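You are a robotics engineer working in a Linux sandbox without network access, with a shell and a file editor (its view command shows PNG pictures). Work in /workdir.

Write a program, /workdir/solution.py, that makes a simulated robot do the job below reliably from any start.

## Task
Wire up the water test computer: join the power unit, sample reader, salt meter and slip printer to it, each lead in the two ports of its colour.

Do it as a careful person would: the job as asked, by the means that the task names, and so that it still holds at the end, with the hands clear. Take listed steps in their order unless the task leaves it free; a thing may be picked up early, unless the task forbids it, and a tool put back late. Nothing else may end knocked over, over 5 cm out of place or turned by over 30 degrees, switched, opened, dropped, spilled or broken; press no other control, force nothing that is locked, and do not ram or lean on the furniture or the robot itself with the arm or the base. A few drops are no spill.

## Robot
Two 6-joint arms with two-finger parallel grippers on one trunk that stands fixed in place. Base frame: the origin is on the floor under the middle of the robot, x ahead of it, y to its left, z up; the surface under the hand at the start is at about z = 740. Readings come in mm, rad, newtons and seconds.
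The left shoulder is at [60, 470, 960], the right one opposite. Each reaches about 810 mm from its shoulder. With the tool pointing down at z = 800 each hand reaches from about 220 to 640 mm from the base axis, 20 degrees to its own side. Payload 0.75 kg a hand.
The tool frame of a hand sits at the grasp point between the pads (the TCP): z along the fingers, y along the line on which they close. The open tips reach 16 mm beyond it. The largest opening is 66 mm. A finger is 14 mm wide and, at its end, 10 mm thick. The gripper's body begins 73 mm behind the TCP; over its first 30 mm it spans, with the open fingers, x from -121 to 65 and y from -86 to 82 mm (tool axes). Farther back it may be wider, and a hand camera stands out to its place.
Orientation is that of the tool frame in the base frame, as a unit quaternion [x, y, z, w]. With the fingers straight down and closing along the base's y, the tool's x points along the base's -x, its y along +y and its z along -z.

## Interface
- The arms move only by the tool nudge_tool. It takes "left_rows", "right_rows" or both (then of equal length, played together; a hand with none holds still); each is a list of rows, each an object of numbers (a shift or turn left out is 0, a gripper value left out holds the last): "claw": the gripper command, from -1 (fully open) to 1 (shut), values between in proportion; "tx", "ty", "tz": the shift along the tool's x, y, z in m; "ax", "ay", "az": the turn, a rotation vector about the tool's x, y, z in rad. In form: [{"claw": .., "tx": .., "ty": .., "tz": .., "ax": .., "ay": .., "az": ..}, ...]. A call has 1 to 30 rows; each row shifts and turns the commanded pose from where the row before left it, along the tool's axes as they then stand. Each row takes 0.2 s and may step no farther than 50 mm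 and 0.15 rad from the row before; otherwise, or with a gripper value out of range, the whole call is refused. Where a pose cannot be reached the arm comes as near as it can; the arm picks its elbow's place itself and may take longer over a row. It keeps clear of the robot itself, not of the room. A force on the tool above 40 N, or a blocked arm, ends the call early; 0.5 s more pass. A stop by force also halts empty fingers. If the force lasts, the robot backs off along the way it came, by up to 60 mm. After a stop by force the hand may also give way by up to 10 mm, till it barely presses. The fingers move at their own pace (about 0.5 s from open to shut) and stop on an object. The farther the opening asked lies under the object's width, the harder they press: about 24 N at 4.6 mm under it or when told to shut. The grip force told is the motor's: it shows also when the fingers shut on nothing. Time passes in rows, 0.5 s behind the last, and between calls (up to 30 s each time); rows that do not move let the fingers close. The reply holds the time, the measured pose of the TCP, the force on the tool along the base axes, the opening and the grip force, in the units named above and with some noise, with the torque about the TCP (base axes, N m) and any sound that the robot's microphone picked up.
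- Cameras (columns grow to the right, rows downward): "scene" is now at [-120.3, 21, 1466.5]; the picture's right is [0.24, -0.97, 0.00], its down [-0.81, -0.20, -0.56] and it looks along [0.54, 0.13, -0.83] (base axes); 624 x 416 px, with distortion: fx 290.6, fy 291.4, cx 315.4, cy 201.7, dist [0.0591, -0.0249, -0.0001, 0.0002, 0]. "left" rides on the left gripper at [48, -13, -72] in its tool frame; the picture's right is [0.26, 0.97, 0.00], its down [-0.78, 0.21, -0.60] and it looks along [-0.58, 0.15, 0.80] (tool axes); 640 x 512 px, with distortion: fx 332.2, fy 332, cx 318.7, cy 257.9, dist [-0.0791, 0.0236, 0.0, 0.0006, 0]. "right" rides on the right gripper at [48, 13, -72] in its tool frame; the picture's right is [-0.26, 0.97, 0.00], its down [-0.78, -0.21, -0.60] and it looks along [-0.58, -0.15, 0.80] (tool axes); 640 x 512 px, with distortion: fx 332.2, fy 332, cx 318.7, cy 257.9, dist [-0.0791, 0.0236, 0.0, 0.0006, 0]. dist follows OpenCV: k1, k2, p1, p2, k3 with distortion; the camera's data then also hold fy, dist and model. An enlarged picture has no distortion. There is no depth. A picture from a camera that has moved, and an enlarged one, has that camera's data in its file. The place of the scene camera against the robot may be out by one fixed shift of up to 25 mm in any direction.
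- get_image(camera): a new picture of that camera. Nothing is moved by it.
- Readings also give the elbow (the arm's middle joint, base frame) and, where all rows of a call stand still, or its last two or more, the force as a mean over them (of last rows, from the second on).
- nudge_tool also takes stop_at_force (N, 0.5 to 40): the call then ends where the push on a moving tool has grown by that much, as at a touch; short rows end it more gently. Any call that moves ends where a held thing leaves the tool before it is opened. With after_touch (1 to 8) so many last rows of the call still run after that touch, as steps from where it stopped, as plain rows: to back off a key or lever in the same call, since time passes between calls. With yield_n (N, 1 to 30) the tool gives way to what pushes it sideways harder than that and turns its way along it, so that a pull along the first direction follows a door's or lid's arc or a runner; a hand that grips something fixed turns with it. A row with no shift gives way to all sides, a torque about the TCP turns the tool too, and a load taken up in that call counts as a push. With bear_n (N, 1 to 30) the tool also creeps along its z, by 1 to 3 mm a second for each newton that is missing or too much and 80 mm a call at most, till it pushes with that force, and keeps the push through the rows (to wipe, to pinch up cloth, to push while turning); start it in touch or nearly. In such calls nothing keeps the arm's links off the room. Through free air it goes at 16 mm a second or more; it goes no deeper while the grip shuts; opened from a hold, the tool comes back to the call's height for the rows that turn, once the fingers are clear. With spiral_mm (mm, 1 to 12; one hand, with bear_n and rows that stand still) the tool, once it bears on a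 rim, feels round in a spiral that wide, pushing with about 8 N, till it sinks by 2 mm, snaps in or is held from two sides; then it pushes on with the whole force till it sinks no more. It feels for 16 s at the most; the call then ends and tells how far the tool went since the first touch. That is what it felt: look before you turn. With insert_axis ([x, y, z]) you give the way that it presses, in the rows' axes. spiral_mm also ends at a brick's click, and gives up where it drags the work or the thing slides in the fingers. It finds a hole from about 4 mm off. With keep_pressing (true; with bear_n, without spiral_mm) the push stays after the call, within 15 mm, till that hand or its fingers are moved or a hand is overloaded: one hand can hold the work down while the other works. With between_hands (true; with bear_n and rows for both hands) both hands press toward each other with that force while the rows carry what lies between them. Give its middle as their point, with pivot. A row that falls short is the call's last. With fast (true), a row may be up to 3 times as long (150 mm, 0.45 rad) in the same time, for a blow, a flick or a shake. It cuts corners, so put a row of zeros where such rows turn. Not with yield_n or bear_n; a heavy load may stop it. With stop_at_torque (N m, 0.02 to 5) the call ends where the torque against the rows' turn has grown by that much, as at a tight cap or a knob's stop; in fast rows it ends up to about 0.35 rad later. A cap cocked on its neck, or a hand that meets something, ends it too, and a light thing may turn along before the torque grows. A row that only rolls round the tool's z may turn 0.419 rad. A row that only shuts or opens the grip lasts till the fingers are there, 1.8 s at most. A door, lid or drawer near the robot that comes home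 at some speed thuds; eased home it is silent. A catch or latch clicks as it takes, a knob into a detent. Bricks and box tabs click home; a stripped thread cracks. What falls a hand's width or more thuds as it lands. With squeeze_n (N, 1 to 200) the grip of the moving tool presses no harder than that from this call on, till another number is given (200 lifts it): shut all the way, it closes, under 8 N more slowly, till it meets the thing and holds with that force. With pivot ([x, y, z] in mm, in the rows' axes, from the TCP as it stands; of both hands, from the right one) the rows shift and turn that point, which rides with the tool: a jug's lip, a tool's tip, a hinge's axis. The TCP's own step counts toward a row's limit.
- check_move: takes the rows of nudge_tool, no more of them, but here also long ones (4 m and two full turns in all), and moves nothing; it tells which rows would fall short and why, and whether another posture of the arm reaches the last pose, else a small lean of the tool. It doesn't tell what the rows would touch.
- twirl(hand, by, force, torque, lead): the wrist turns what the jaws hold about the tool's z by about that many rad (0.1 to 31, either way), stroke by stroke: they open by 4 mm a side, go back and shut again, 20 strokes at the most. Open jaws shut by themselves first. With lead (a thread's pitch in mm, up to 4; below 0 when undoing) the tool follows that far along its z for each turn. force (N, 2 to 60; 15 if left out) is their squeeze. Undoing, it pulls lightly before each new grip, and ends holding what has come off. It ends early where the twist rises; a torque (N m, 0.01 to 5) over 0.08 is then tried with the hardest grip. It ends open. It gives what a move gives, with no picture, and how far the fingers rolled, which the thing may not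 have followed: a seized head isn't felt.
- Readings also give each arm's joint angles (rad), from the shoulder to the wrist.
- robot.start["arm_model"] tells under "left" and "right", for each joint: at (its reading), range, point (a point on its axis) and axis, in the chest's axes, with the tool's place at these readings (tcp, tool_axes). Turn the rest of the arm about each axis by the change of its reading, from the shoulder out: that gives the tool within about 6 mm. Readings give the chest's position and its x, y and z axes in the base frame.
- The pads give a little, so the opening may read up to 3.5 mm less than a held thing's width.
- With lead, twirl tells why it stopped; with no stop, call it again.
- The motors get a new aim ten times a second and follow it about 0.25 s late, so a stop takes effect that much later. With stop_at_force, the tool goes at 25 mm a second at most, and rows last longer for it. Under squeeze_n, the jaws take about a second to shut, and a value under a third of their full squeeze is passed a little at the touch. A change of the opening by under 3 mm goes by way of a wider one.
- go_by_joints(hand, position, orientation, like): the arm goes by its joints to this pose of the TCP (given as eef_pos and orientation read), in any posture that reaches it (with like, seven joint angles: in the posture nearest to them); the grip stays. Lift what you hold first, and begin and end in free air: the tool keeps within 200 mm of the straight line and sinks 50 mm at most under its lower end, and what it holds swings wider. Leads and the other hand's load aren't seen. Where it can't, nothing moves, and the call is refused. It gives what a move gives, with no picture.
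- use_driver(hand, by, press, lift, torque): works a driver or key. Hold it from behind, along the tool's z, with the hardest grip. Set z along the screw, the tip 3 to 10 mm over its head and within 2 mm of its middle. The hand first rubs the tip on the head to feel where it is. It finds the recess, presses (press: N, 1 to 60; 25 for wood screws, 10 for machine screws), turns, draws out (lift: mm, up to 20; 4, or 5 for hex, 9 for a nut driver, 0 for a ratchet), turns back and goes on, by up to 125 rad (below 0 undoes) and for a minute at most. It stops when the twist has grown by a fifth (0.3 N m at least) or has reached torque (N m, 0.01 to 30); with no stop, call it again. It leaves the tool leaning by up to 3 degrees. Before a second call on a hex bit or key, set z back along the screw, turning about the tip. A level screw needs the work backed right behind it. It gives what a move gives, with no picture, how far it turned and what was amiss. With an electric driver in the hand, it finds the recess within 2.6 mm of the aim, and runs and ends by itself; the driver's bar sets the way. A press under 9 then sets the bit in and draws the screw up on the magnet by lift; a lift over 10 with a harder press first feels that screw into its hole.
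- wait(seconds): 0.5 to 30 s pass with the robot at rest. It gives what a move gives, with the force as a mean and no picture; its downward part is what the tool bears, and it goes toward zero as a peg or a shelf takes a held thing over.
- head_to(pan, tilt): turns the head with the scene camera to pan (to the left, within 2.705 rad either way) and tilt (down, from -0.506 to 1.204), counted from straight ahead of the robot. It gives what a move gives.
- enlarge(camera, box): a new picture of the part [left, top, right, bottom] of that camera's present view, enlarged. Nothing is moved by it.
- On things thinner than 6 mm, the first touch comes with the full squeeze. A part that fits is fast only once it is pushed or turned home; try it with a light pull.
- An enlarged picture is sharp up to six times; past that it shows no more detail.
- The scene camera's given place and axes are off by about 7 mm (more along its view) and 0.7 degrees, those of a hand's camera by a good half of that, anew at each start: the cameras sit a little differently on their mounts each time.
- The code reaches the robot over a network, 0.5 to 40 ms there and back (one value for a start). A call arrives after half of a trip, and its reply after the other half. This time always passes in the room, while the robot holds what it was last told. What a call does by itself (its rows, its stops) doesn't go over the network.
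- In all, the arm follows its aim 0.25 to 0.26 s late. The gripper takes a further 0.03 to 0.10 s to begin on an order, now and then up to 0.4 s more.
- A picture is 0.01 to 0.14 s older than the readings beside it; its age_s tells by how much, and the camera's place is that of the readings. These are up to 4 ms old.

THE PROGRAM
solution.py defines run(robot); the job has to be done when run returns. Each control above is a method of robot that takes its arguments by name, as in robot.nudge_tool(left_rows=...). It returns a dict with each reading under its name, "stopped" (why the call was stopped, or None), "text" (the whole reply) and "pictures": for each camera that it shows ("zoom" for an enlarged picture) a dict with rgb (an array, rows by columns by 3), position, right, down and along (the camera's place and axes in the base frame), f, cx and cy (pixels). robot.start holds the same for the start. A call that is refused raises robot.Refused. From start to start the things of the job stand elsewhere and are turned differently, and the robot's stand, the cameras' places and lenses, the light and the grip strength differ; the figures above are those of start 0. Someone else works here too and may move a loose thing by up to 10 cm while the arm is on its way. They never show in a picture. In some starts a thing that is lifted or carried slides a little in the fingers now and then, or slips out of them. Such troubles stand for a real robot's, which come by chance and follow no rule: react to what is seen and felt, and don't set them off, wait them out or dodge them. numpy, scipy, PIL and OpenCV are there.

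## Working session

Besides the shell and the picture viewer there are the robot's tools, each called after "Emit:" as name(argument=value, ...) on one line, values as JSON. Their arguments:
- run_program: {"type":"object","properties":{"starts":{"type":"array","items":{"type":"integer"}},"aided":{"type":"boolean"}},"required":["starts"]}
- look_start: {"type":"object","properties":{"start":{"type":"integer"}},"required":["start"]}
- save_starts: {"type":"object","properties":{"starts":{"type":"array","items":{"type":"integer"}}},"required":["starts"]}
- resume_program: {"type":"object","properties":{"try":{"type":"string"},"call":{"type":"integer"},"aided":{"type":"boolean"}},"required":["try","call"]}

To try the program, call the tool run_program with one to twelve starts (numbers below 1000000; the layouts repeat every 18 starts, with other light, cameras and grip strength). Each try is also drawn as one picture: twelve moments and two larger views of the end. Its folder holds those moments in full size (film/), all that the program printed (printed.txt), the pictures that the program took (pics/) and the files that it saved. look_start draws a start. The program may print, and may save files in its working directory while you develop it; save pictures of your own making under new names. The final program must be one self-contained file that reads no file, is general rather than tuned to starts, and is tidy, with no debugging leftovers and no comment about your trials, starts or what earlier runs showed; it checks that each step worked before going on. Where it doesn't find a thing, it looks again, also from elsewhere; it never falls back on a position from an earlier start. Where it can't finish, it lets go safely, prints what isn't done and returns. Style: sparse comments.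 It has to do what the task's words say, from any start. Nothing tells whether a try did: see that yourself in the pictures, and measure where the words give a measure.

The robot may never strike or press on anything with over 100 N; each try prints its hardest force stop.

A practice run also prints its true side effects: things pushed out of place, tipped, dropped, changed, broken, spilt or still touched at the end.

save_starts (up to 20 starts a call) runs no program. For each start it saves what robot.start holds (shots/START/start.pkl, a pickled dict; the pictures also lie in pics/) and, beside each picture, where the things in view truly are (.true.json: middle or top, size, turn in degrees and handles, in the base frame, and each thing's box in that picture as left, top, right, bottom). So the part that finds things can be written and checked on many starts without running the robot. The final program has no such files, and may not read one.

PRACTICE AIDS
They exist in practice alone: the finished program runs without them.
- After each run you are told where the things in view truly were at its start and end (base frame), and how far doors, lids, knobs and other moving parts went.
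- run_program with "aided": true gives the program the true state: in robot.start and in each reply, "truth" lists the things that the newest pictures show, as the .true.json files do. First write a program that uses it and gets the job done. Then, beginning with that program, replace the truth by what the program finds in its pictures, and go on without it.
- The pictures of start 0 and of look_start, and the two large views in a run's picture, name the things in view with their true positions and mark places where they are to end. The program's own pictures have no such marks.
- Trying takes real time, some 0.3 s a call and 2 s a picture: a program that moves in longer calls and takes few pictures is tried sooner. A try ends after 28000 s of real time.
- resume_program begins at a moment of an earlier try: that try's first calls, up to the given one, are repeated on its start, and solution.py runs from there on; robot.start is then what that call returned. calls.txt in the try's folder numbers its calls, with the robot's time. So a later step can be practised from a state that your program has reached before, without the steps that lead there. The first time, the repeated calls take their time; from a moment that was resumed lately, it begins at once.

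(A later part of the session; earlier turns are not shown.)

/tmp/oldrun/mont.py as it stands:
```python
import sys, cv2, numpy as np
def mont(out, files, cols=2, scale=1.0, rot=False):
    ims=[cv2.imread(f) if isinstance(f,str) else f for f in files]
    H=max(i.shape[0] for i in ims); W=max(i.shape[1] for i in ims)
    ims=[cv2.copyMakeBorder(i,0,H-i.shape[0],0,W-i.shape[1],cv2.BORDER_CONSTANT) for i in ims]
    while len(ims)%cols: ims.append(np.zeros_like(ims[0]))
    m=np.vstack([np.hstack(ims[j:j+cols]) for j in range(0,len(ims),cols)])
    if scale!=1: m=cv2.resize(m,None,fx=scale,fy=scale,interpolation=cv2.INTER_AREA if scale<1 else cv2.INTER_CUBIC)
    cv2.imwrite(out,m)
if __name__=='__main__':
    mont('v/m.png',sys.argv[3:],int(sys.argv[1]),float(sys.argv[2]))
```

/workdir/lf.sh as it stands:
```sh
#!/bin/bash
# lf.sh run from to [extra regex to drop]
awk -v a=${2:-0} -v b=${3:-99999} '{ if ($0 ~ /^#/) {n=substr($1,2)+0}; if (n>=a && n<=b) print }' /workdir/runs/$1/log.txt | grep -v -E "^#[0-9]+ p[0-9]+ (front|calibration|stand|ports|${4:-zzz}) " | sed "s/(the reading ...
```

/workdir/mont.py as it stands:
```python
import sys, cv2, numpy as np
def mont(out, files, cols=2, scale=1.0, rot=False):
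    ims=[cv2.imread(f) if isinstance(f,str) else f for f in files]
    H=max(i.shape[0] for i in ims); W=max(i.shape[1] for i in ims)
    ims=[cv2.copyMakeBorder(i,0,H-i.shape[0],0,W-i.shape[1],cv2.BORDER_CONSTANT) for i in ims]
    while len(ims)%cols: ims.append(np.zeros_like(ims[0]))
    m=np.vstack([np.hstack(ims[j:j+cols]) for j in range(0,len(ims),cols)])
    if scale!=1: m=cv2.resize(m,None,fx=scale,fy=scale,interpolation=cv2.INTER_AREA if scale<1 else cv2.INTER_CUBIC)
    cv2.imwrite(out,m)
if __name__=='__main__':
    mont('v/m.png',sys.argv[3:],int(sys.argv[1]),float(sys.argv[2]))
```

Emit:
run_program(starts=[199,241,200,211,206,183,184,190])

```text
start 199: the program ran to its end; ended at 906 s after 705 calls; force stops 0; side effects: none; picture: runs/042_start199/film.png
truly, at the start (base frame, mm): blue lead middle [264.0, 435.0, 743.0]; blue plug middle [396.0, 491.0, 747.0], turned -100.0 degrees; blue plug middle [370.0, 339.0, 747.0], turned -100.0 degrees; black lead middle [285.0, 62.0, 744.0]; black plug middle [391.0, 155.0, 747.0], turned -82.0 degrees; black plug middle [418.0, 4.0, 747.0], turned -82.0 degrees; yellow lead middle [256.0, 14.0, 743.0]; yellow plug middle [397.0, 51.0, 747.0], turned -107.0 degrees; yellow plug middle [349.0, -96.0, 747.0], turned -108.0 degrees; red lead middle [287.0, -207.0, 743.0]; red plug middle [415.0, -139.0, 747.0], turned -94.0 degrees; red plug middle [403.0, -293.0, 747.0], turned -94.0 degrees; test computer middle [546.0, 98.0, 877.0], turned -92.0 degrees; salt meter middle [550.0, -128.0, 780.0], turned -94.0 degrees; slip printer middle [533.0, -280.0, 805.0], turned -96.0 degrees; sample reader middle [549.0, 330.0, 791.0], turned -91.0 degrees
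truly, at the end (base frame, mm): blue lead middle [352.0, 204.0, 758.0]; blue plug middle [458.0, 331.0, 780.0], turned -91.0 degrees; blue plug middle [455.0, 69.0, 781.0], turned -92.0 degrees; black lead middle [351.0, 330.0, 758.0]; black plug middle [447.0, 469.0, 780.0], turned -92.0 degrees; black plug middle [459.0, 193.0, 780.0], turned -92.0 degrees; yellow lead middle [346.0, -125.0, 758.0]; yellow plug middle [456.0, 7.0, 780.0], turned -91.0 degrees; yellow plug middle [445.0, -271.0, 780.0], turned -96.0 degrees; red lead middle [271.0, -177.0, 750.0]; red plug middle [191.0, -33.0, 747.0], turned -10.0 degrees; red plug middle [462.0, -153.0, 780.0], turned -84.0 degrees; power unit middle [538.0, 467.0, 783.0], turned -91.0 degrees; sample reader middle [549.0, 330.0, 791.0], turned -91.0 degrees; slip printer middle [533.0, -280.0, 805.0], turned -96.0 degrees; reagent tablet box middle [300.0, 790.0, 748.0], turned 7.0 degrees
Trouble: the plug did not snap into the red port of the salt meter.
Trouble: no arm reaches the red plug.
Trouble: no arm reaches the red plug.
Trouble: no arm reaches the red plug.
Trouble: no arm reaches the red plug.
Trouble: no arm reaches the red plug.
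Trouble: no arm reaches the red plug.
Trouble: no arm reaches the red plug.
Trouble: no arm reaches the red plug.
Trouble: no arm reaches the red plug.
Trouble: no arm reaches the red plug.
Not done: no plug is surely home in the red port of the computer.

start 241: the program ran to its end; ended at 1113 s after 773 calls; force stops 0; side effects: none; picture: runs/042_start241/film.png
truly, at the start (base frame, mm): blue lead middle [254.0, 195.0, 743.0]; blue plug middle [367.0, 282.0, 747.0], turned -85.0 degrees; blue plug middle [380.0, 129.0, 747.0], turned -85.0 degrees; black lead middle [173.0, 86.0, 744.0]; black plug middle [294.0, 154.0, 748.0], turned -96.0 degrees; black plug middle [291.0, -2.0, 747.0], turned -97.0 degrees; yellow lead middle [220.0, 39.0, 743.0]; yellow plug middle [364.0, 28.0, 747.0], turned -126.0 degrees; yellow plug middle [272.0, -95.0, 747.0], turned -127.0 degrees; red lead middle [118.0, -272.0, 739.0]; red plug middle [249.0, -212.0, 747.0], turned -97.0 degrees; red plug middle [230.0, -364.0, 747.0], turned -97.0 degrees; sample reader middle [492.0, 248.0, 791.0], turned -87.0 degrees; test computer middle [505.0, 0.0, 877.0], turned -90.0 degrees; salt meter middle [490.0, -231.0, 780.0], turned -95.0 degrees; power unit middle [493.0, 399.0, 783.0], turned -91.0 degrees
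truly, at the end (base frame, mm): blue lead middle [305.0, 98.0, 757.0]; blue plug middle [401.0, 242.0, 780.0], turned -86.0 degrees; blue plug middle [414.0, -31.0, 781.0], turned -89.0 degrees; black lead middle [378.0, 286.0, 768.0]; black plug middle [403.0, 399.0, 781.0], turned -90.0 degrees; black plug middle [405.0, 105.0, 750.0], turned -117.0 degrees; yellow lead middle [310.0, -230.0, 757.0]; yellow plug middle [416.0, -93.0, 780.0], turned -89.0 degrees; yellow plug middle [409.0, -376.0, 780.0], turned -93.0 degrees; red lead middle [301.0, -88.0, 757.0]; red plug middle [417.0, 31.0, 780.0], turned -90.0 degrees; red plug middle [403.0, -223.0, 780.0], turned -95.0 degrees; power unit middle [493.0, 399.0, 783.0], turned -90.0 degrees; slip printer middle [497.0, -381.0, 805.0], turned -93.0 degrees; reagent tablet box middle [250.0, 690.0, 748.0], turned 7.0 degrees; sample reader middle [492.0, 248.0, 791.0], turned -87.0 degrees
Trouble: the black plug lies otherwise than it seemed.
Trouble: no arm reaches the black plug.
Trouble: no arm reaches the black plug.
Trouble: no blue plug lies where it was seen.
Trouble: no blue plug lies where it was seen.
Trouble: no blue plug lies where it was seen.
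Trouble: no arm reaches the black plug.
Trouble: no arm reaches the black plug.
Trouble: no arm reaches the black plug.
Trouble: no arm reaches the black plug.
Trouble: no arm reaches the black plug.
Trouble: no arm reaches the black plug.
Trouble: no arm reaches the black plug.
Trouble: no blue plug lies where it was seen.
Trouble: no blue plug lies where it was seen.
Trouble: no blue plug lies where it was seen.
Trouble: no blue plug lies where it was seen.
Not done: no plug is surely home in the black port of the computer.

start 200: the program ran to its end; ended at 575 s after 444 calls; force stops 0; side effects: none; picture: runs/042_start200/film.png
truly, at the start (base frame, mm): blue lead middle [210.0, 312.0, 743.0]; blue plug middle [324.0, 399.0, 747.0], turned -85.0 degrees; blue plug middle [336.0, 246.0, 747.0], turned -85.0 degrees; black lead middle [239.0, 22.0, 744.0]; black plug middle [367.0, 87.0, 747.0], turned -96.0 degrees; black plug middle [351.0, -66.0, 747.0], turned -95.0 degrees; yellow lead middle [255.0, -72.0, 743.0]; yellow plug middle [388.0, -16.0, 747.0], turned -99.0 degrees; yellow plug middle [363.0, -168.0, 747.0], turned -99.0 degrees; red lead middle [249.0, -307.0, 743.0]; red plug middle [370.0, -227.0, 747.0], turned -89.0 degrees; red plug middle [373.0, -381.0, 747.0], turned -89.0 degrees; salt meter middle [528.0, -221.0, 780.0], turned -93.0 degrees; test computer middle [552.0, 9.0, 877.0], turned -90.0 degrees; slip printer middle [536.0, -376.0, 805.0], turned -95.0 degrees; sample reader middle [543.0, 245.0, 791.0], turned -87.0 degrees
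truly, at the end (base frame, mm): blue lead middle [352.0, 109.0, 756.0]; blue plug middle [453.0, 241.0, 780.0], turned -87.0 degrees; blue plug middle [461.0, -22.0, 780.0], turned -90.0 degrees; black lead middle [355.0, 244.0, 759.0]; black plug middle [445.0, 402.0, 781.0], turned -80.0 degrees; black plug middle [461.0, 102.0, 780.0], turned -91.0 degrees; yellow lead middle [351.0, -220.0, 760.0]; yellow plug middle [463.0, -85.0, 780.0], turned -88.0 degrees; yellow plug middle [448.0, -367.0, 781.0], turned -96.0 degrees; red lead middle [344.0, -87.0, 757.0]; red plug middle [464.0, 40.0, 780.0], turned -90.0 degrees; red plug middle [440.0, -217.0, 780.0], turned -93.0 degrees; reagent tablet box middle [300.0, 690.0, 748.0], turned 7.0 degrees; power unit middle [534.0, 417.0, 783.0], turned -80.0 degrees; slip printer middle [536.0, -376.0, 805.0], turned -96.0 degrees; sample reader middle [543.0, 245.0, 791.0], turned -87.0 degrees
truly, parts that move: white mailer right inner wall turns from 90 (shut) to 0 (open) degrees: 0 at the start, 0 to 0 on the way, 0 at the end
All four leads are plugged in.

start 211: the program ran to its end; ended at 715 s after 554 calls; force stops 0; side effects: none; picture: runs/042_start211/film.png
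truly, at the start (base frame, mm): blue lead middle [249.0, 338.0, 743.0]; blue plug middle [368.0, 417.0, 747.0], turned -89.0 degrees; blue plug middle [370.0, 263.0, 747.0], turned -89.0 degrees; black lead middle [253.0, 119.0, 744.0]; black plug middle [402.0, 142.0, 747.0], turned -113.0 degrees; black plug middle [326.0, 7.0, 747.0], turned -112.0 degrees; yellow lead middle [237.0, 53.0, 743.0]; yellow plug middle [379.0, 81.0, 747.0], turned -110.0 degrees; yellow plug middle [324.0, -63.0, 747.0], turned -111.0 degrees; red lead middle [280.0, -157.0, 743.0]; red plug middle [420.0, -119.0, 747.0], turned -107.0 degrees; red plug middle [375.0, -266.0, 747.0], turned -107.0 degrees; sample reader middle [541.0, 236.0, 791.0], turned -91.0 degrees; salt meter middle [547.0, -206.0, 780.0], turned -90.0 degrees; test computer middle [551.0, 6.0, 877.0], turned -89.0 degrees; power unit middle [551.0, 399.0, 783.0], turned -93.0 degrees
truly, at the end (base frame, mm): blue lead middle [352.0, 107.0, 756.0]; blue plug middle [450.0, 237.0, 780.0], turned -91.0 degrees; blue plug middle [461.0, -26.0, 780.0], turned -89.0 degrees; black lead middle [365.0, 251.0, 761.0]; black plug middle [460.0, 403.0, 781.0], turned -92.0 degrees; black plug middle [460.0, 98.0, 780.0], turned -90.0 degrees; yellow lead middle [364.0, -234.0, 758.0]; yellow plug middle [464.0, -89.0, 780.0], turned -88.0 degrees; yellow plug middle [467.0, -377.0, 780.0], turned -90.0 degrees; red lead middle [355.0, -94.0, 758.0]; red plug middle [463.0, 35.0, 780.0], turned -89.0 degrees; red plug middle [465.0, -214.0, 780.0], turned -87.0 degrees; reagent tablet box middle [300.0, 690.0, 748.0], turned 7.0 degrees; power unit middle [551.0, 399.0, 783.0], turned -93.0 degrees; slip printer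 middle [556.0, -377.0, 805.0], turned -90.0 degrees; sample reader middle [541.0, 236.0, 791.0], turned -91.0 degrees
truly, parts that move: white mailer right inner wall turns from 90 (shut) to 0 (open) degrees: 0 at the start, 0 to 0 on the way, 0 at the end
All four leads are plugged in.

start 206: the program ran to its end; ended at 565 s after 443 calls; force stops 0; side effects: none; picture: runs/042_start206/film.png
truly, at the start (base frame, mm): blue lead middle [206.0, 247.0, 743.0]; blue plug middle [334.0, 309.0, 747.0], turned -97.0 degrees; blue plug middle [316.0, 156.0, 747.0], turned -97.0 degrees; black lead middle [285.0, 191.0, 743.0]; black plug middle [428.0, 194.0, 747.0], turned -121.0 degrees; black plug middle [348.0, 62.0, 747.0], turned -121.0 degrees; yellow lead middle [244.0, -139.0, 743.0]; yellow plug middle [341.0, -31.0, 747.0], turned -74.0 degrees; yellow plug middle [382.0, -180.0, 747.0], turned -74.0 degrees; red lead middle [171.0, -227.0, 741.0]; red plug middle [289.0, -142.0, 748.0], turned -87.0 degrees; red plug middle [297.0, -296.0, 747.0], turned -87.0 degrees; test computer middle [548.0, -1.0, 877.0], turned -88.0 degrees; salt meter middle [529.0, -227.0, 780.0], turned -88.0 degrees; sample reader middle [555.0, 238.0, 791.0], turned -90.0 degrees
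truly, at the end (base frame, mm): blue lead middle [359.0, 102.0, 756.0]; blue plug middle [465.0, 238.0, 779.0], turned -90.0 degrees; blue plug middle [459.0, -35.0, 780.0], turned -88.0 degrees; black lead middle [356.0, 222.0, 757.0]; black plug middle [458.0, 381.0, 780.0], turned -68.0 degrees; black plug middle [454.0, 89.0, 780.0], turned -88.0 degrees; yellow lead middle [362.0, -247.0, 761.0]; yellow plug middle [463.0, -98.0, 780.0], turned -86.0 degrees; yellow plug middle [461.0, -389.0, 781.0], turned -85.0 degrees; red lead middle [342.0, -102.0, 757.0]; red plug middle [459.0, 27.0, 780.0], turned -88.0 degrees; red plug middle [442.0, -230.0, 780.0], turned -88.0 degrees; reagent tablet box middle [300.0, 690.0, 748.0], turned 7.0 degrees; power unit middle [542.0, 415.0, 783.0], turned -68.0 degrees; slip printer middle [549.0, -381.0, 805.0], turned -84.0 degrees; salt meter middle [529.0, -227.0, 780.0], turned -88.0 degrees
truly, parts that move: white mailer right inner wall turns from 90 (shut) to 0 (open) degrees: 0 at the start, 0 to 0 on the way, 0 at the end
Trouble: the black plug lies otherwise than it seemed.
All four leads are plugged in.

start 183: the program ran to its end; ended at 567 s after 445 calls; force stops 0; side effects: none; picture: runs/042_start183/film.png
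truly, at the start (base frame, mm): blue lead middle [266.0, 227.0, 743.0]; blue plug middle [380.0, 331.0, 747.0], turned -68.0 degrees; blue plug middle [385.0, 180.0, 747.0], turned -74.0 degrees; black lead middle [346.0, 78.0, 743.0]; black plug middle [473.0, 142.0, 747.0], turned -95.0 degrees; black plug middle [457.0, -11.0, 747.0], turned -96.0 degrees; yellow lead middle [287.0, -94.0, 743.0]; yellow plug middle [378.0, 18.0, 748.0], turned -71.0 degrees; yellow plug middle [427.0, -128.0, 747.0], turned -71.0 degrees; red lead middle [316.0, -420.0, 743.0]; red plug middle [398.0, -300.0, 747.0], turned -67.0 degrees; red plug middle [459.0, -442.0, 747.0], turned -67.0 degrees; test computer middle [581.0, -49.0, 877.0], turned -92.0 degrees
truly, at the end (base frame, mm): blue lead middle [392.0, 63.0, 756.0]; blue plug middle [501.0, 192.0, 780.0], turned -89.0 degrees; blue plug middle [489.0, -77.0, 780.0], turned -93.0 degrees; black lead middle [401.0, 189.0, 759.0]; black plug middle [513.0, 327.0, 780.0], turned -87.0 degrees; black plug middle [493.0, 47.0, 780.0], turned -92.0 degrees; yellow lead middle [397.0, -282.0, 758.0]; yellow plug middle [489.0, -140.0, 780.0], turned -91.0 degrees; yellow plug middle [511.0, -421.0, 781.0], turned -93.0 degrees; red lead middle [398.0, -147.0, 758.0]; red plug middle [494.0, -15.0, 780.0], turned -92.0 degrees; red plug middle [518.0, -272.0, 780.0], turned -91.0 degrees; reagent tablet box middle [350.0, 640.0, 748.0], turned 7.0 degrees; slip printer middle [600.0, -425.0, 805.0], turned -92.0 degrees; white mailer right inner wall middle [369.0, 758.0, 741.0], turned to 0.0 degrees (shut 90.0, open 0.0); white mailer right wall top middle [369.0, 789.0, 741.0], turned to 0.0 degrees (shut 90.0, open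 0.0)
truly, parts that move: white mailer right inner wall turns from 90 (shut) to 0 (open) degrees: 0 at the start, 0 to 0 on the way, 0 at the end; white mailer right wall top turns from 90 (shut) to 0 (open) degrees: 0 at the start, 0 to 0 on the way, 0 at the end
All four leads are plugged in.

start 184: the program ran to its end; ended at 552 s after 430 calls; force stops 0; side effects: none; picture: runs/042_start184/film.png
truly, at the start (base frame, mm): blue lead middle [358.0, 438.0, 743.0]; blue plug middle [489.0, 494.0, 747.0], turned -100.0 degrees; blue plug middle [463.0, 342.0, 747.0], turned -100.0 degrees; black lead middle [314.0, 170.0, 743.0]; black plug middle [450.0, 213.0, 747.0], turned -105.0 degrees; black plug middle [410.0, 64.0, 747.0], turned -105.0 degrees; yellow lead middle [319.0, -53.0, 743.0]; yellow plug middle [454.0, -4.0, 747.0], turned -102.0 degrees; yellow plug middle [422.0, -154.0, 747.0], turned -102.0 degrees; red lead middle [321.0, -313.0, 743.0]; red plug middle [444.0, -237.0, 747.0], turned -90.0 degrees; red plug middle [444.0, -391.0, 747.0], turned -90.0 degrees; sample reader middle [605.0, 288.0, 791.0], turned -90.0 degrees; test computer middle [589.0, 51.0, 877.0], turned -86.0 degrees; power unit middle [605.0, 440.0, 783.0], turned -90.0 degrees
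truly, at the end (base frame, mm): blue lead middle [406.0, 153.0, 757.0]; blue plug middle [514.0, 288.0, 780.0], turned -90.0 degrees; blue plug middle [501.0, 15.0, 780.0], turned -86.0 degrees; black lead middle [409.0, 290.0, 758.0]; black plug middle [515.0, 440.0, 780.0], turned -90.0 degrees; black plug middle [492.0, 138.0, 780.0], turned -87.0 degrees; yellow lead middle [400.0, -186.0, 758.0]; yellow plug middle [507.0, -48.0, 780.0], turned -86.0 degrees; yellow plug middle [502.0, -334.0, 780.0], turned -100.0 degrees; red lead middle [394.0, -63.0, 758.0]; red plug middle [499.0, 76.0, 780.0], turned -86.0 degrees; red plug middle [502.0, -185.0, 780.0], turned -85.0 degrees; reagent tablet box middle [350.0, 740.0, 748.0], turned 7.0 degrees; power unit middle [605.0, 440.0, 783.0], turned -90.0 degrees; slip printer middle [589.0, -349.0, 805.0], turned -100.0 degrees; sample reader middle [605.0, 288.0, 791.0], turned -90.0 degrees
truly, parts that move: white mailer right inner wall turns from 90 (shut) to 0 (open) degrees: 0 at the start, 0 to 0 on the way, 0 at the end
All four leads are plugged in.

start 190: the program ran to its end; ended at 685 s after 540 calls; force stops 1, the hardest at 40 N; side effects: none; picture: runs/042_start190/film.png
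truly, at the start (base frame, mm): blue lead middle [341.0, 361.0, 743.0]; blue plug middle [461.0, 439.0, 747.0], turned -90.0 degrees; blue plug middle [461.0, 285.0, 747.0], turned -90.0 degrees; black lead middle [325.0, 154.0, 743.0]; black plug middle [463.0, 191.0, 747.0], turned -108.0 degrees; black plug middle [417.0, 44.0, 747.0], turned -108.0 degrees; yellow lead middle [319.0, -125.0, 743.0]; yellow plug middle [427.0, -29.0, 747.0], turned -81.0 degrees; yellow plug middle [452.0, -181.0, 747.0], turned -81.0 degrees; red lead middle [269.0, -349.0, 743.0]; red plug middle [367.0, -242.0, 747.0], turned -75.0 degrees; red plug middle [407.0, -391.0, 747.0], turned -75.0 degrees; salt meter middle [590.0, -226.0, 780.0], turned -88.0 degrees; test computer middle [605.0, 0.0, 877.0], turned -90.0 degrees; slip printer middle [590.0, -374.0, 805.0], turned -95.0 degrees
truly, at the end (base frame, mm): blue lead middle [406.0, 99.0, 756.0]; blue plug middle [507.0, 231.0, 780.0], turned -87.0 degrees; blue plug middle [514.0, -31.0, 780.0], turned -90.0 degrees; black lead middle [407.0, 237.0, 758.0]; black plug middle [494.0, 391.0, 780.0], turned -89.0 degrees; black plug middle [514.0, 93.0, 780.0], turned -90.0 degrees; yellow lead middle [404.0, -224.0, 758.0]; yellow plug middle [517.0, -93.0, 780.0], turned -89.0 degrees; yellow plug middle [503.0, -367.0, 780.0], turned -95.0 degrees; red lead middle [402.0, -101.0, 757.0]; red plug middle [516.0, 31.0, 780.0], turned -89.0 degrees; red plug middle [502.0, -230.0, 780.0], turned -88.0 degrees; reagent tablet box middle [350.0, 690.0, 748.0], turned 7.0 degrees; power unit middle [585.0, 392.0, 783.0], turned -89.0 degrees; slip printer middle [591.0, -375.0, 805.0], turned -95.0 degrees; white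 mailer right inner wall middle [369.0, 807.0, 741.0], turned to 0.0 degrees (shut 90.0, open 0.0)
truly, parts that move: white mailer right inner wall turns from 90 (shut) to 0 (open) degrees: 0 at the start, 0 to 0 on the way, 0 at the end
Trouble: the red plug sits badly in the fingers.
All four leads are plugged in.
```

```bash
cd /workdir; grep -h "plan\|loose red\|grip\|TOW\|Trouble\|BACK\|check \|MOVED\|CAME" runs/042_start199/log.txt | sed 's/the \([a-z]*\) port of the/\1/' | cut -c1-150 | awk '!s[substr($0,index($0," p"))]++' | head -70
```

```text
#33 p2 loose red ((0.98, <419 -155 747 y-6>), (0.96, <407 -310 747 y-3>))
#34 p2 plan red computer <419 -155 747 y-6> right tilt 26.00 [0.0 1.0 0.0] cost 28.61 spot <292 -168 747 y0> wish
#41 p4 grip -3.00 0 17.10
#41 p4 DRAW BACK
#51 p4 loose red ((0.98, <288 -162 747 y0>), (0.96, <407 -310 747 y-3>))
#52 p4 plan red computer <288 -162 747 y0> right tilt 14.00 [0.0 1.0 0.0] cost 20.69 spot <280 -168 747 y0> wish
#53 p4 plan yellow slip printer <353 -110 747 y-18> right tilt 14.00 [0.0 1.0 0.0] cost 6.22 spot <352 -78 747 y0> wish
#60 p6 grip -3.00 0 16.80
#69 p6 loose red ((0.98, <288 -162 747 y0>), (0.96, <407 -310 747 y-3>))
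#70 p6 plan red computer <288 -162 747 y0> right tilt 0.00 [0.0 1.0 0.0] cost 12.71 spot <256 -96 747 y0> wish
#77 p8 grip -3.00 0 16.90
#86 p8 loose red ((0.97, <256 -85 747 y26>), (0.96, <406 -309 747 y-6>))
#87 p8 plan red salt meter <406 -309 747 y-6> right tilt 26.00 [0.0 1.0 0.0] cost 0.09 spot None 
#94 p10 grip -3.00 0 17.20
#114 p17 BACK OUT
#132 p21 BACK OUT
#150 p25 BACK OUT
Trouble: the plug did not snap into red salt meter.
#163 p25 PORT MOVED red salt meter <467 -161 780 y0>
#163 p25 loose red ((0.97, <375 -164 747 y29>), (0.96, <256 -81 747 y26>))
#164 p25 plan blue computer <378 326 747 y-9> left tilt 14.00 [0.0 1.0 0.0] cost 9.53 spot <304 174 747 y-18> wish
#171 p27 grip -3.00 0 17.00
#180 p27 loose red ((0.97, <374 -165 747 y29>), (0.96, <256 -81 747 y26>))
#181 p27 plan blue sample reader <405 476 747 y21> left tilt 14.00 [0.0 1.0 0.0] cost 0.37 spot None 
#188 p29 grip -5.00 0 17.30
#188 p29 DRAW BACK
#213 p35 loose red ((0.97, <374 -165 747 y29>), (0.96, <256 -81 747 y26>))
#214 p35 plan red salt meter <374 -165 747 y29> right tilt 26.00 [0.0 1.0 0.0] cost 0.81 spot None 
#223 p38 grip -3.00 0 17.10
#243 p45 BACK OUT
#259 p49 BACK OUT
#284 p53 loose red ((0.95, <256 -81 747 y26>))
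#293 p55 plan black power unit <397 141 747 y9> left tilt 14.00 [0.0 1.0 0.0] cost 7.85 spot <412 228 747 y18> wish
#300 p57 grip -3.00 0 17.00
#309 p57 loose red ((0.96, <256 -81 747 y26>))
#310 p57 plan black computer <424 -10 747 y0> left tilt 20.00 [0.0 1.0 0.0] cost 0.02 spot None 
#318 p59 grip -3.00 0 17.30
#318 p59 DRAW BACK
#344 p65 loose red ((0.96, <256 -81 747 y26>))
#345 p65 plan black power unit <404 229 747 y-24> left tilt 14.00 [0.0 1.0 0.0] cost 3.31 spot None 
#352 p67 grip -5.00 0 16.60
#380 p73 loose red ((0.96, <256 -81 747 y26>))
#381 p73 plan yellow computer <401 36 747 y-18> left tilt 38.00 [0.0 1.0 0.0] cost 2.02 spot None 
#388 p75 grip -1.00 0 17.00
#388 p75 DRAW BACK
#415 p81 loose red ((0.96, <256 -81 747 y26>))
#416 p81 plan yellow slip printer <346 -69 747 y0> right tilt 20.00 [0.0 1.0 0.0] cost 0.02 spot None 
#423 p83 grip -3.00 0 16.90
#462 p94 loose red ((0.88, <202 -83 747 y83>), (0.87, <204 -24 747 y81>))
Trouble: no arm reaches the red plug.
#477 p98 loose red ((0.88, <202 -84 747 y83>), (0.85, <204 -25 747 y81>))
#492 p102 loose red ((0.85, <203 -24 747 y81>), (0.85, <202 -84 747 y83>))
#493 p102 check right hand would fall short: row 4, 5 (row 4: the arm would meet the robot's body; short by 41.0 mm and 0.0 rad; another posture o
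#508 p106 loose red ((0.88, <202 -84 747 y83>), (0.87, <204 -25 747 y81>))
#509 p106 plan blue computer <304 173 747 y-33> left tilt 14.00 [0.0 1.0 0.0] cost 3.86 spot None 
#516 p108 grip -5.00 0 17.10
#554 p118 loose red ((0.84, <201 -83 747 y83>), (0.82, <203 -27 747 y81>))
#569 p122 loose red ((0.86, <202 -83 747 y83>), (0.83, <203 -26 747 y81>))
#584 p126 loose red ((0.86, <202 -84 747 y83>), (0.83, <203 -27 747 y81>))
#599 p130 loose red ((0.85, <202 -84 747 y83>), (0.84, <203 -26 747 y81>))
#614 p134 loose red ((0.87, <202 -85 747 y83>), (0.82, <202 -27 747 y81>))
#629 p138 loose red ((0.85, <201 -83 747 y83>), (0.82, <202 -26 747 y81>))
#644 p142 loose red ((0.86, <202 -84 747 y83>), (0.82, <202 -27 747 y81>))
#659 p146 loose red ((0.85, <201 -84 747 y83>), (0.83, <203 -27 747 y81>))
#672 p150 loose red ((0.85, <201 -84 747 y83>), (0.80, <202 -27 747 y81>))
#685 p154 loose red ((0.85, <203 -26 747 y81>), (0.84, <201 -83 747 y83>))
```

```bash
cd /workdir && grep -h "plan\|loose black\|grip\|TOW\|Trouble\|BACK\|check \|MOVED\|CAME\|untangle" runs/042_start241/log.txt | sed 's/the \([a-z]*\) port of the/\1/' | cut -c1-150 | awk '!s[substr($0,index($0," p"))]++' | head -90
```

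```text
#28 p2 loose black ((0.82, <295 7 747 y-6>), (0.81, <299 164 747 y-6>), (0.17, <417 -538 747 y-36>))
#33 p3 plan red computer <251 -205 747 y-6> right tilt -15.00 [0.0 1.0 0.0] cost 24.25 spot <244 -222 747 y0> wish
#34 p3 plan red salt meter <233 -358 747 y-6> right tilt -7.00 [0.0 1.0 0.0] cost 14.20 spot <280 -348 747 y0> 
#41 p5 grip -3.00 0 17.20
#50 p5 loose black ((0.82, <299 164 747 y-6>), (0.81, <295 7 747 y-6>), (0.16, <417 -538 747 y-36>))
#51 p5 plan red computer <251 -205 747 y-6> right tilt -15.00 [0.0 1.0 0.0] cost 23.90 spot <244 -240 747 y0> wish
#52 p5 plan red salt meter <273 -336 747 y0> right tilt 14.00 [0.0 1.0 0.0] cost 6.04 spot None 
#60 p7 grip -5.00 0 17.00
#86 p13 loose black ((0.82, <295 7 747 y-6>), (0.81, <299 164 747 y-6>), (0.13, <417 -538 747 y-36>))
#87 p13 plan blue computer <388 138 747 y6> left tilt 20.00 [0.0 1.0 0.0] cost 23.36 spot <364 102 747 y0> wish
#95 p15 grip 9.00 0 16.90
#95 p15 DRAW BACK
#105 p15 loose black ((0.81, <300 164 747 y-6>), (0.80, <295 7 747 y-6>), (0.11, <418 -537 747 y-33>))
#106 p15 plan blue computer <361 95 747 y-3> left tilt 20.00 [0.0 1.0 0.0] cost 40.85 spot <364 84 747 y0> wish
#107 p15 plan blue sample reader <375 295 747 y6> left tilt 26.00 [0.0 1.0 0.0] cost 0.15 spot None 
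#114 p17 grip -3.00 0 16.80
#114 p17 TOW
#124 p19 grip -3.00 0 16.90
#151 p25 loose black ((0.81, <295 7 747 y-6>), (0.80, <300 165 747 y-6>), (0.13, <417 -538 747 y-36>))
#159 p27 untangle () 68.44
#160 p27 plan blue computer <360 95 747 y-6> left tilt 20.00 [0.0 1.0 0.0] cost 40.04 spot <364 84 747 y0> wish
#161 p27 plan black computer <295 7 747 y-6> left tilt 20.00 [0.0 1.0 0.0] cost 0.02 spot None 
#168 p29 grip -1.00 0 17.20
#191 p35 loose black ((0.81, <303 168 747 y-15>))
#192 p35 plan blue computer <360 95 747 y-6> left tilt 20.00 [0.0 1.0 0.0] cost 49.27 spot <364 -24 747 y-18> wish
#200 p37 grip -1.00 0 17.30
#200 p37 DRAW BACK
#210 p37 loose black ((0.82, <370 17 747 y-66>))
#211 p37 plan black power unit <370 17 747 y-66> left tilt 14.00 [0.0 1.0 0.0] cost 0.73 spot None 
#218 p39 grip -5.00 0 16.90
#218 p39 DRAW BACK
#246 p46 plan red computer <254 -202 747 y-21> right tilt -7.00 [0.0 1.0 0.0] cost 27.11 spot <256 -222 747 y0> wish
#247 p46 plan yellow computer <386 80 747 y-18> left tilt 14.00 [0.0 1.0 0.0] cost 8.60 spot <340 48 747 y18> 
#255 p48 grip -3.00 0 17.20
#264 p48 CAME OUT black computer
#268 p49 loose black ((0.75, <412 116 747 y-27>))
#276 p51 untangle () -99.91
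#277 p51 plan black computer <412 116 747 y-27> left tilt 32.00 [0.0 1.0 0.0] cost 125.34 spot None 
Trouble: the black plug lies otherwise than it seemed.
#285 p52 loose black ((0.75, <407 126 747 y144>))
Trouble: no arm reaches the black plug.
#296 p52 plan red computer <254 -202 747 y-21> right tilt -7.00 [0.0 1.0 -0.2] cost 25.54 spot <244 -222 747 y-18> wish
#297 p52 plan yellow computer <348 37 747 y-18> right tilt 26.00 [0.0 1.0 0.0] cost 2.80 spot None 
#305 p54 grip -3.00 0 17.20
#336 p60 loose black ((0.75, <407 126 747 y144>))
#337 p60 plan yellow slip printer <275 -89 747 y-24> right tilt 0.00 [0.0 1.0 0.0] cost 13.81 spot <304 -96 747 y0> 
#344 p62 grip -3.00 0 17.00
#353 p62 loose black ((0.75, <407 126 747 y144>))
#354 p62 plan yellow slip printer <295 -90 747 y0> right tilt 14.00 [0.0 1.0 0.0] cost 0.73 spot None 
#361 p64 grip -5.00 0 17.30
#390 p71 loose black ((0.75, <407 126 747 y144>))
#391 p71 plan blue computer <323 -139 747 y-81> left tilt 38.00 [0.0 1.0 0.0] cost 4.93 spot None 
Trouble: no blue plug lies where it was seen.
#400 p73 loose black ((0.75, <407 126 747 y144>))
#401 p73 plan blue computer <323 -139 747 y-78> left tilt 38.00 [0.0 1.0 0.0] cost 4.93 spot None 
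#412 p76 loose black ((0.75, <407 126 747 y144>))
#423 p80 plan blue computer <323 -139 747 y-81> left tilt 38.00 [0.0 1.0 0.0] cost 3.38 spot None 
#434 p83 loose black ((0.75, <407 126 747 y144>))
#445 p87 plan red computer <254 -201 747 y-21> right tilt 0.00 [0.0 1.0 0.0] cost 17.66 spot <352 -6 747 y0> 
#452 p89 grip -5.00 0 17.00
#461 p89 loose black ((0.75, <407 126 747 y144>))
#472 p93 plan red computer <349 -1 747 y0> left tilt 26.00 [0.0 1.0 0.0] cost 0.06 spot None 
#479 p95 grip -3.00 0 17.10
#505 p101 loose black ((0.75, <407 126 747 y144>))
#520 p105 loose black ((0.75, <407 126 747 y144>))
#535 p109 loose black ((0.75, <407 126 747 y144>))
#550 p113 loose black ((0.75, <407 126 747 y144>))
#565 p117 loose black ((0.75, <407 126 747 y144>))
#580 p121 loose black ((0.75, <407 126 747 y144>))
#595 p125 loose black ((0.75, <407 126 747 y144>))
#610 p129 loose black ((0.75, <407 126 747 y144>))
#627 p134 loose black ((0.75, <413 115 747 y-27>))
#628 p134 plan blue computer <322 -134 747 y-78> left tilt 44.00 [0.0 1.0 0.0] cost 4.01 spot None 
#639 p137 loose black ((0.75, <413 115 747 y-27>))
#640 p137 plan blue computer <322 -134 747 y-78> left tilt 38.00 [0.0 1.0 0.0] cost 3.41 spot None 
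#651 p140 loose black ((0.75, <413 115 747 y-27>))
#662 p144 plan blue computer <322 -134 747 y-78> left tilt 44.00 [0.0 1.0 0.0] cost 3.94 spot None 
#673 p147 loose black ((0.75, <413 115 747 y-27>))
#690 p152 loose black ((0.75, <413 115 747 y-27>))
#691 p152 plan blue computer <322 -134 747 y-78> left tilt 38.00 [0.0 1.0 0.0] cost 3.36 spot None 
#702 p155 loose black ((0.75, <413 115 747 y-27>))
#703 p155 plan blue computer <322 -134 747 y-78> right tilt 20.00 [0.0 1.0 0.0] cost 6.29 spot None 
#712 p158 grip -1.00 0 17.20
#739 p164 loose black ((0.75, <413 115 747 y-27>))
#746 p165 loose black ((0.75, <413 115 747 y-27>))
#753 p166 loose black ((0.75, <413 115 747 y-27>))
```

```bash
cd /workdir && cat sq.py | head -30; python3 sq.py 042_start199 370 470; ls runs/042_start199/film; W=160 ./lf.sh 042_start199 415 462
```

```text
# sq.py run [from to]: top-down strips of the surveys before each plan
from ba import *
run=sys.argv[1]; a,b=(int(x) for x in sys.argv[2:4]) if len(sys.argv)>2 else (0,9999)
ims=[];last=None
def strip2(call):
    ns=sorted(int(f.split('/s')[-1][:-4]) for f in glob.glob(f'runs/{run}/dbg/s*.pkl')); ns=[n for n in ns if n<call][-3:]
    vs=[View(pickle.load(open(f'runs/{run}/dbg/s{n:03d}.pkl','rb'))) for n in ns]
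    P=np.stack(np.meshgrid(np.arange(X+50,X-290,-2.),np.arange(Y+490,Y-470,-2.),[748],indexing='ij'),-1)[:,:,0]
    out=np.zeros(P.shape[:2]+(3,),np.float32)
    for v in vs:
        im=cv2.remap(v.rgb,v.project(P).astype(np.float32),None,cv2.INTER_LINEAR); m=cv2.erode((im.min(2)>0).astype(np.uint8),np.ones((3,3)))>0; out[m]=im[m]
    return ns[0],(255*(np.clip(out[...,::-1],0,255)/255)**0.65).astype(np.uint8).copy()
L=open(f'runs/{run}/log.txt').read().split('\n')
p=np.array(re.findall(r'<(\S+) (\S+) \S+ y',[l for l in L if ' ports (' in l][0]),float); X=np.median(p[:,0]); Y=np.median(p[:,1])
px=lambda x,y:(int((Y+490-y)/2),int((X+50-x)/2))
for l in L:
    if ' plan ' not in l: continue
    c=int(l.split()[0][1:])
    if not a<=c<=b: continue
    n,im=strip2(c)
    if n==last: ims.pop()
    last=n; q=np.array(re.findall(r'<(\S+) (\S+) \S+ y',l),float); w=l.split()
    cv2.circle(im,px(*q[0]),12,(0,255,0),1)
    if len(q)>1: cv2.arrowedLine(im,px(*q[0]),px(*q[1]),(0,255,0),1,tipLength=.1)
    cv2.putText(im,f'{c} {w[4]} {w[8][:5]}',(3,165),0,.5,(0,255,255),1); ims.append(im)
mont('v/m.png',ims[:18],3,1)
00_0s.png
01_34s.png
02_76s.png
03_105s.png
04_149s.png
05_212s.png
06_296s.png
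07_415s.png
08_568s.png
09_668s.png
10_781s.png
11_906s.png
#415 p81 loose blue ((0.98, <304 173 747 y-33>))
#415 p81 loose red ((0.96, <256 -81 747 y26>))
#415 p81 loose yellow ((0.97, <346 -69 747 y0>))
#416 p81 plan yellow port of slip printer <346 -69 747 y0> right tilt 20.00 [0.0 1.0 0.0] cost 0.02 spot None 
#418 p82 plug yellow 0.94 0.97 [1.4 -7.2 -2.7 -4.2 -0.8 1.9]
#420 p83 plug2 [0.0 0.0 0.0 -2.7 -1.2 -0.0] 0.99 clutter (10, 15, 15, 15, 8, 3, 3, 3, 3, 2, 1, 0, 0, 0)
#422 p83 miss [0.6 0.8 0.2]
#423 p83 grip -3.00 0 16.90
#425 p84 held [-0.1 -0.3 0.4 -0.5 -2.1 0.5] 0.92 57
#426 p85 port [-5.0 7.0 -1.4 -2.2 -0.8 -1.1] 0.99 55
#426 p85 port [-2.7 6.7 -2.0 -0.7 -0.3 -6.5] 0.95 55
#426 p85 port [-6.9 7.1 -0.9 -3.0 -0.8 3.8] 0.97 54
#428 p86 port [-4.3 7.5 -1.9 -3.1 -0.9 -0.5] 0.98 145
#430 p87 held [-0.1 0.0 0.1 -0.4 -0.2 -0.1] 0.96 59 0.26
#430 p87 near [0.2 -2.7 0.1 -0.2 0.2 0.2] 0.97 122 tip [-22.3 4.1 -1.9 0.1 -0.1 0.2]
#432 p88 held [-0.1 0.1 0.2 -0.4 -0.4 -0.1] 0.96 59 0.34
#432 p88 near [-0.9 -1.4 -0.3 0.3 0.6 0.3] 0.99 76 tip [-8.1 2.5 0.5 0.1 -0.8 -0.4]
#434 p89 held [-0.1 0.1 0.1 -0.4 -0.4 -0.1] 0.96 59 0.33
#434 p89 near [-1.1 -0.4 -0.0 0.1 -0.2 0.0] 1.00 58 tip [-1.3 -0.1 -1.2 -0.3 0.6 -0.2]
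#435 p89 enter [4.4 -0.2 -1.0] [-6.5 -2.9 4.2]
#436 p89 enter [7.5 -0.8 -1.0] [-12.4 -7.2 4.5]
#437 p90 held [-0.2 0.1 0.2 -0.4 -0.4 -0.1] 0.97 59 0.43
#437 p90 near [-0.1 -0.6 0.1 -0.0 -0.3 -0.1] 1.00 34 tip [7.6 -0.1 -1.1 0.2 0.4 -0.0]
#438 p90 seat [8.8 -0.1 -1.4] [-15.2 -4.3 1.4] False
#439 p90 seat [9.1 -0.1 -1.5] [-17.4 -6.5 1.7] False
#440 p90 seat [10.5 -0.1 -1.3] [-14.9 -2.4 2.7] False
#441 p90 seat [10.7 -0.1 -1.3] [-16.4 -4.1 2.6] False
#442 p90 seat [12.3 -0.4 -1.4] [-17.7 -5.1 -0.5] False
#443 p90 !! ['heard: snap']
#443 p90 seat [14.1 -0.4 -1.3] [-19.7 -6.4 -0.9] True
#444 p90 seat [14.4 -0.3 -1.3] [-17.1 -4.6 2.5] True
#445 p90 seat [14.6 -0.4 -1.4] [-17.5 -4.4 3.4] True
#452 p90 loose blue ((0.98, <304 173 747 y-33>))
#462 p94 loose red ((0.88, <202 -83 747 y83>), (0.87, <204 -24 747 y81>))
Trouble: no arm reaches red plug.
```

View /workdir/v/m.png

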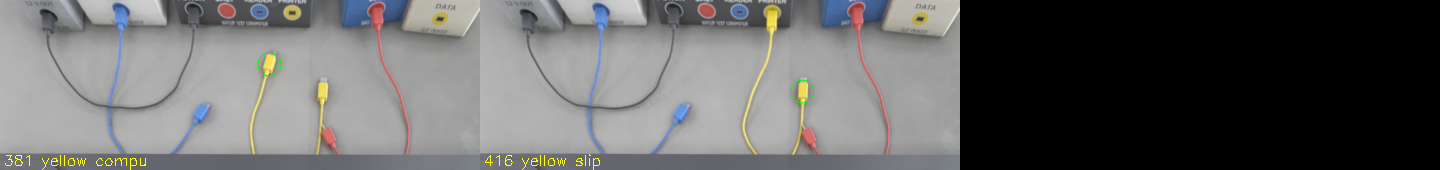

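```bash
cd /workdir && python3 sq.py 042_start241 0 460; cp v/m.png v/a.png; W=150 ./lf.sh 042_start241 160 286 | grep -v "held\|near\|seat\|enter\|port \[" | head -50; python3 mont.py 4 0.6 runs/042_start241/dbg/0{36,38,49,50,51,52}.jpg runs/042_start241/dbg/{072,136}.jpg
```

```text
#160 p27 plan blue port of computer <360 95 747 y-6> left tilt 20.00 [0.0 1.0 0.0] cost 40.04 spot <364 84 747 y0> wish
#160 p27 not moved blue port of computer 49.29
#161 p27 plan black port of computer <295 7 747 y-6> left tilt 20.00 [0.0 1.0 0.0] cost 0.02 spot None 
#163 p28 plug black 0.78 0.73 [8.5 8.1 -0.5 2.6 0.1 -2.5]
#165 p29 plug2 [0.0 0.0 0.0 2.4 -3.6 0.1] 0.87 clutter (33, 39, 36, 27, 17, 11, 5, 1, 0, 1, 1, 1, 1, 5)
#167 p29 miss [-0.7 0.3 -0.9]
#168 p29 grip -1.00 0 17.20
#182 p35 !! ['heard: snap']
#191 p35 loose black ((0.81, <303 168 747 y-15>))
#191 p35 loose blue ((0.89, <360 95 747 y-6>))
#191 p35 loose red ((0.89, <254 -202 747 y-21>))
#191 p35 loose yellow ((0.95, <370 37 747 y-36>), (0.95, <275 -88 747 y-39>))
#192 p35 plan blue port of computer <360 95 747 y-6> left tilt 20.00 [0.0 1.0 0.0] cost 49.27 spot <364 -24 747 y-18> wish
#194 p36 plug blue 0.77 0.88 [3.9 6.1 -0.4 1.7 -1.0 -3.9]
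#196 p37 plug2 [0.0 0.0 0.0 -0.4 0.2 0.0] 0.83 clutter (39, 37, 41, 39, 35, 29, 26, 36, 41, 41, 40, 40, 40, 42)
#198 p37 miss [0.4 -1.9 2.2]
#200 p37 grip -1.00 0 17.30
#200 p37 DRAW BACK
#210 p37 loose black ((0.82, <370 17 747 y-66>))
#210 p37 loose blue ((0.92, <363 -28 747 y-30>))
#210 p37 loose red ((0.89, <254 -202 747 y-21>))
#210 p37 loose yellow ((0.95, <275 -88 747 y-39>), (0.88, <379 49 747 y-27>))
#211 p37 plan black port of power unit <370 17 747 y-66> left tilt 14.00 [0.0 1.0 0.0] cost 0.73 spot None 
#213 p38 plug black 0.68 0.59 [-4.8 2.3 -4.9 -0.4 -0.4 -2.8]
#215 p39 plug2 [0.0 0.0 0.0 0.8 2.1 -0.0] 0.71 clutter (118, 104, 69, 35, 11, 10, 28, 49, 61, 61, 63, 65, 67, 66)
#217 p39 miss [1.8 -0.3 0.4]
#218 p39 grip -5.00 0 16.90
#218 p39 DRAW BACK
#236 p46 !! ['heard: snap']
#245 p46 loose blue ((0.93, <362 -27 747 y-36>))
#245 p46 loose red ((0.89, <254 -202 747 y-21>))
#245 p46 loose yellow ((0.95, <275 -88 747 y-39>), (0.95, <386 80 747 y-18>))
#246 p46 plan red port of computer <254 -202 747 y-21> right tilt -7.00 [0.0 1.0 0.0] cost 27.11 spot <256 -222 747 y0> wish
#246 p46 not moved red port of computer 40.99
#247 p46 plan yellow port of computer <386 80 747 y-18> left tilt 14.00 [0.0 1.0 0.0] cost 8.60 spot <340 48 747 y18> 
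#249 p47 plug yellow 0.85 0.92 [1.0 9.9 0.3 1.6 -0.9 -3.6]
#251 p48 plug2 [0.0 0.0 0.0 2.9 2.3 -0.1] 0.96 clutter (7, 10, 13, 13, 12, 7, 5, 3, 2, 16, 86, 188, 289, 340)
#253 p48 !! ['heard: pop']
#253 p48 miss [1.3 2.0 -4.0]
#255 p48 grip -3.00 0 17.20
#264 p48 filled port scores black port of computer 1.17
#264 p48 CAME OUT black port of computer
#268 p49 verify black <412 116 747 y-30> ((0.77, <415 136 747 y-27>))
#268 p49 loose black ((0.75, <412 116 747 y-27>))
#268 p49 loose blue ((0.94, <356 -21 747 y-39>))
#268 p49 loose red ((0.89, <254 -202 747 y-21>))
#268 p49 loose yellow ((0.95, <275 -88 747 y-36>), (0.95, <347 37 747 y-18>))
#272 p50 crossings ()
#276 p51 crossings ()
#276 p51 untangle () -99.91
```

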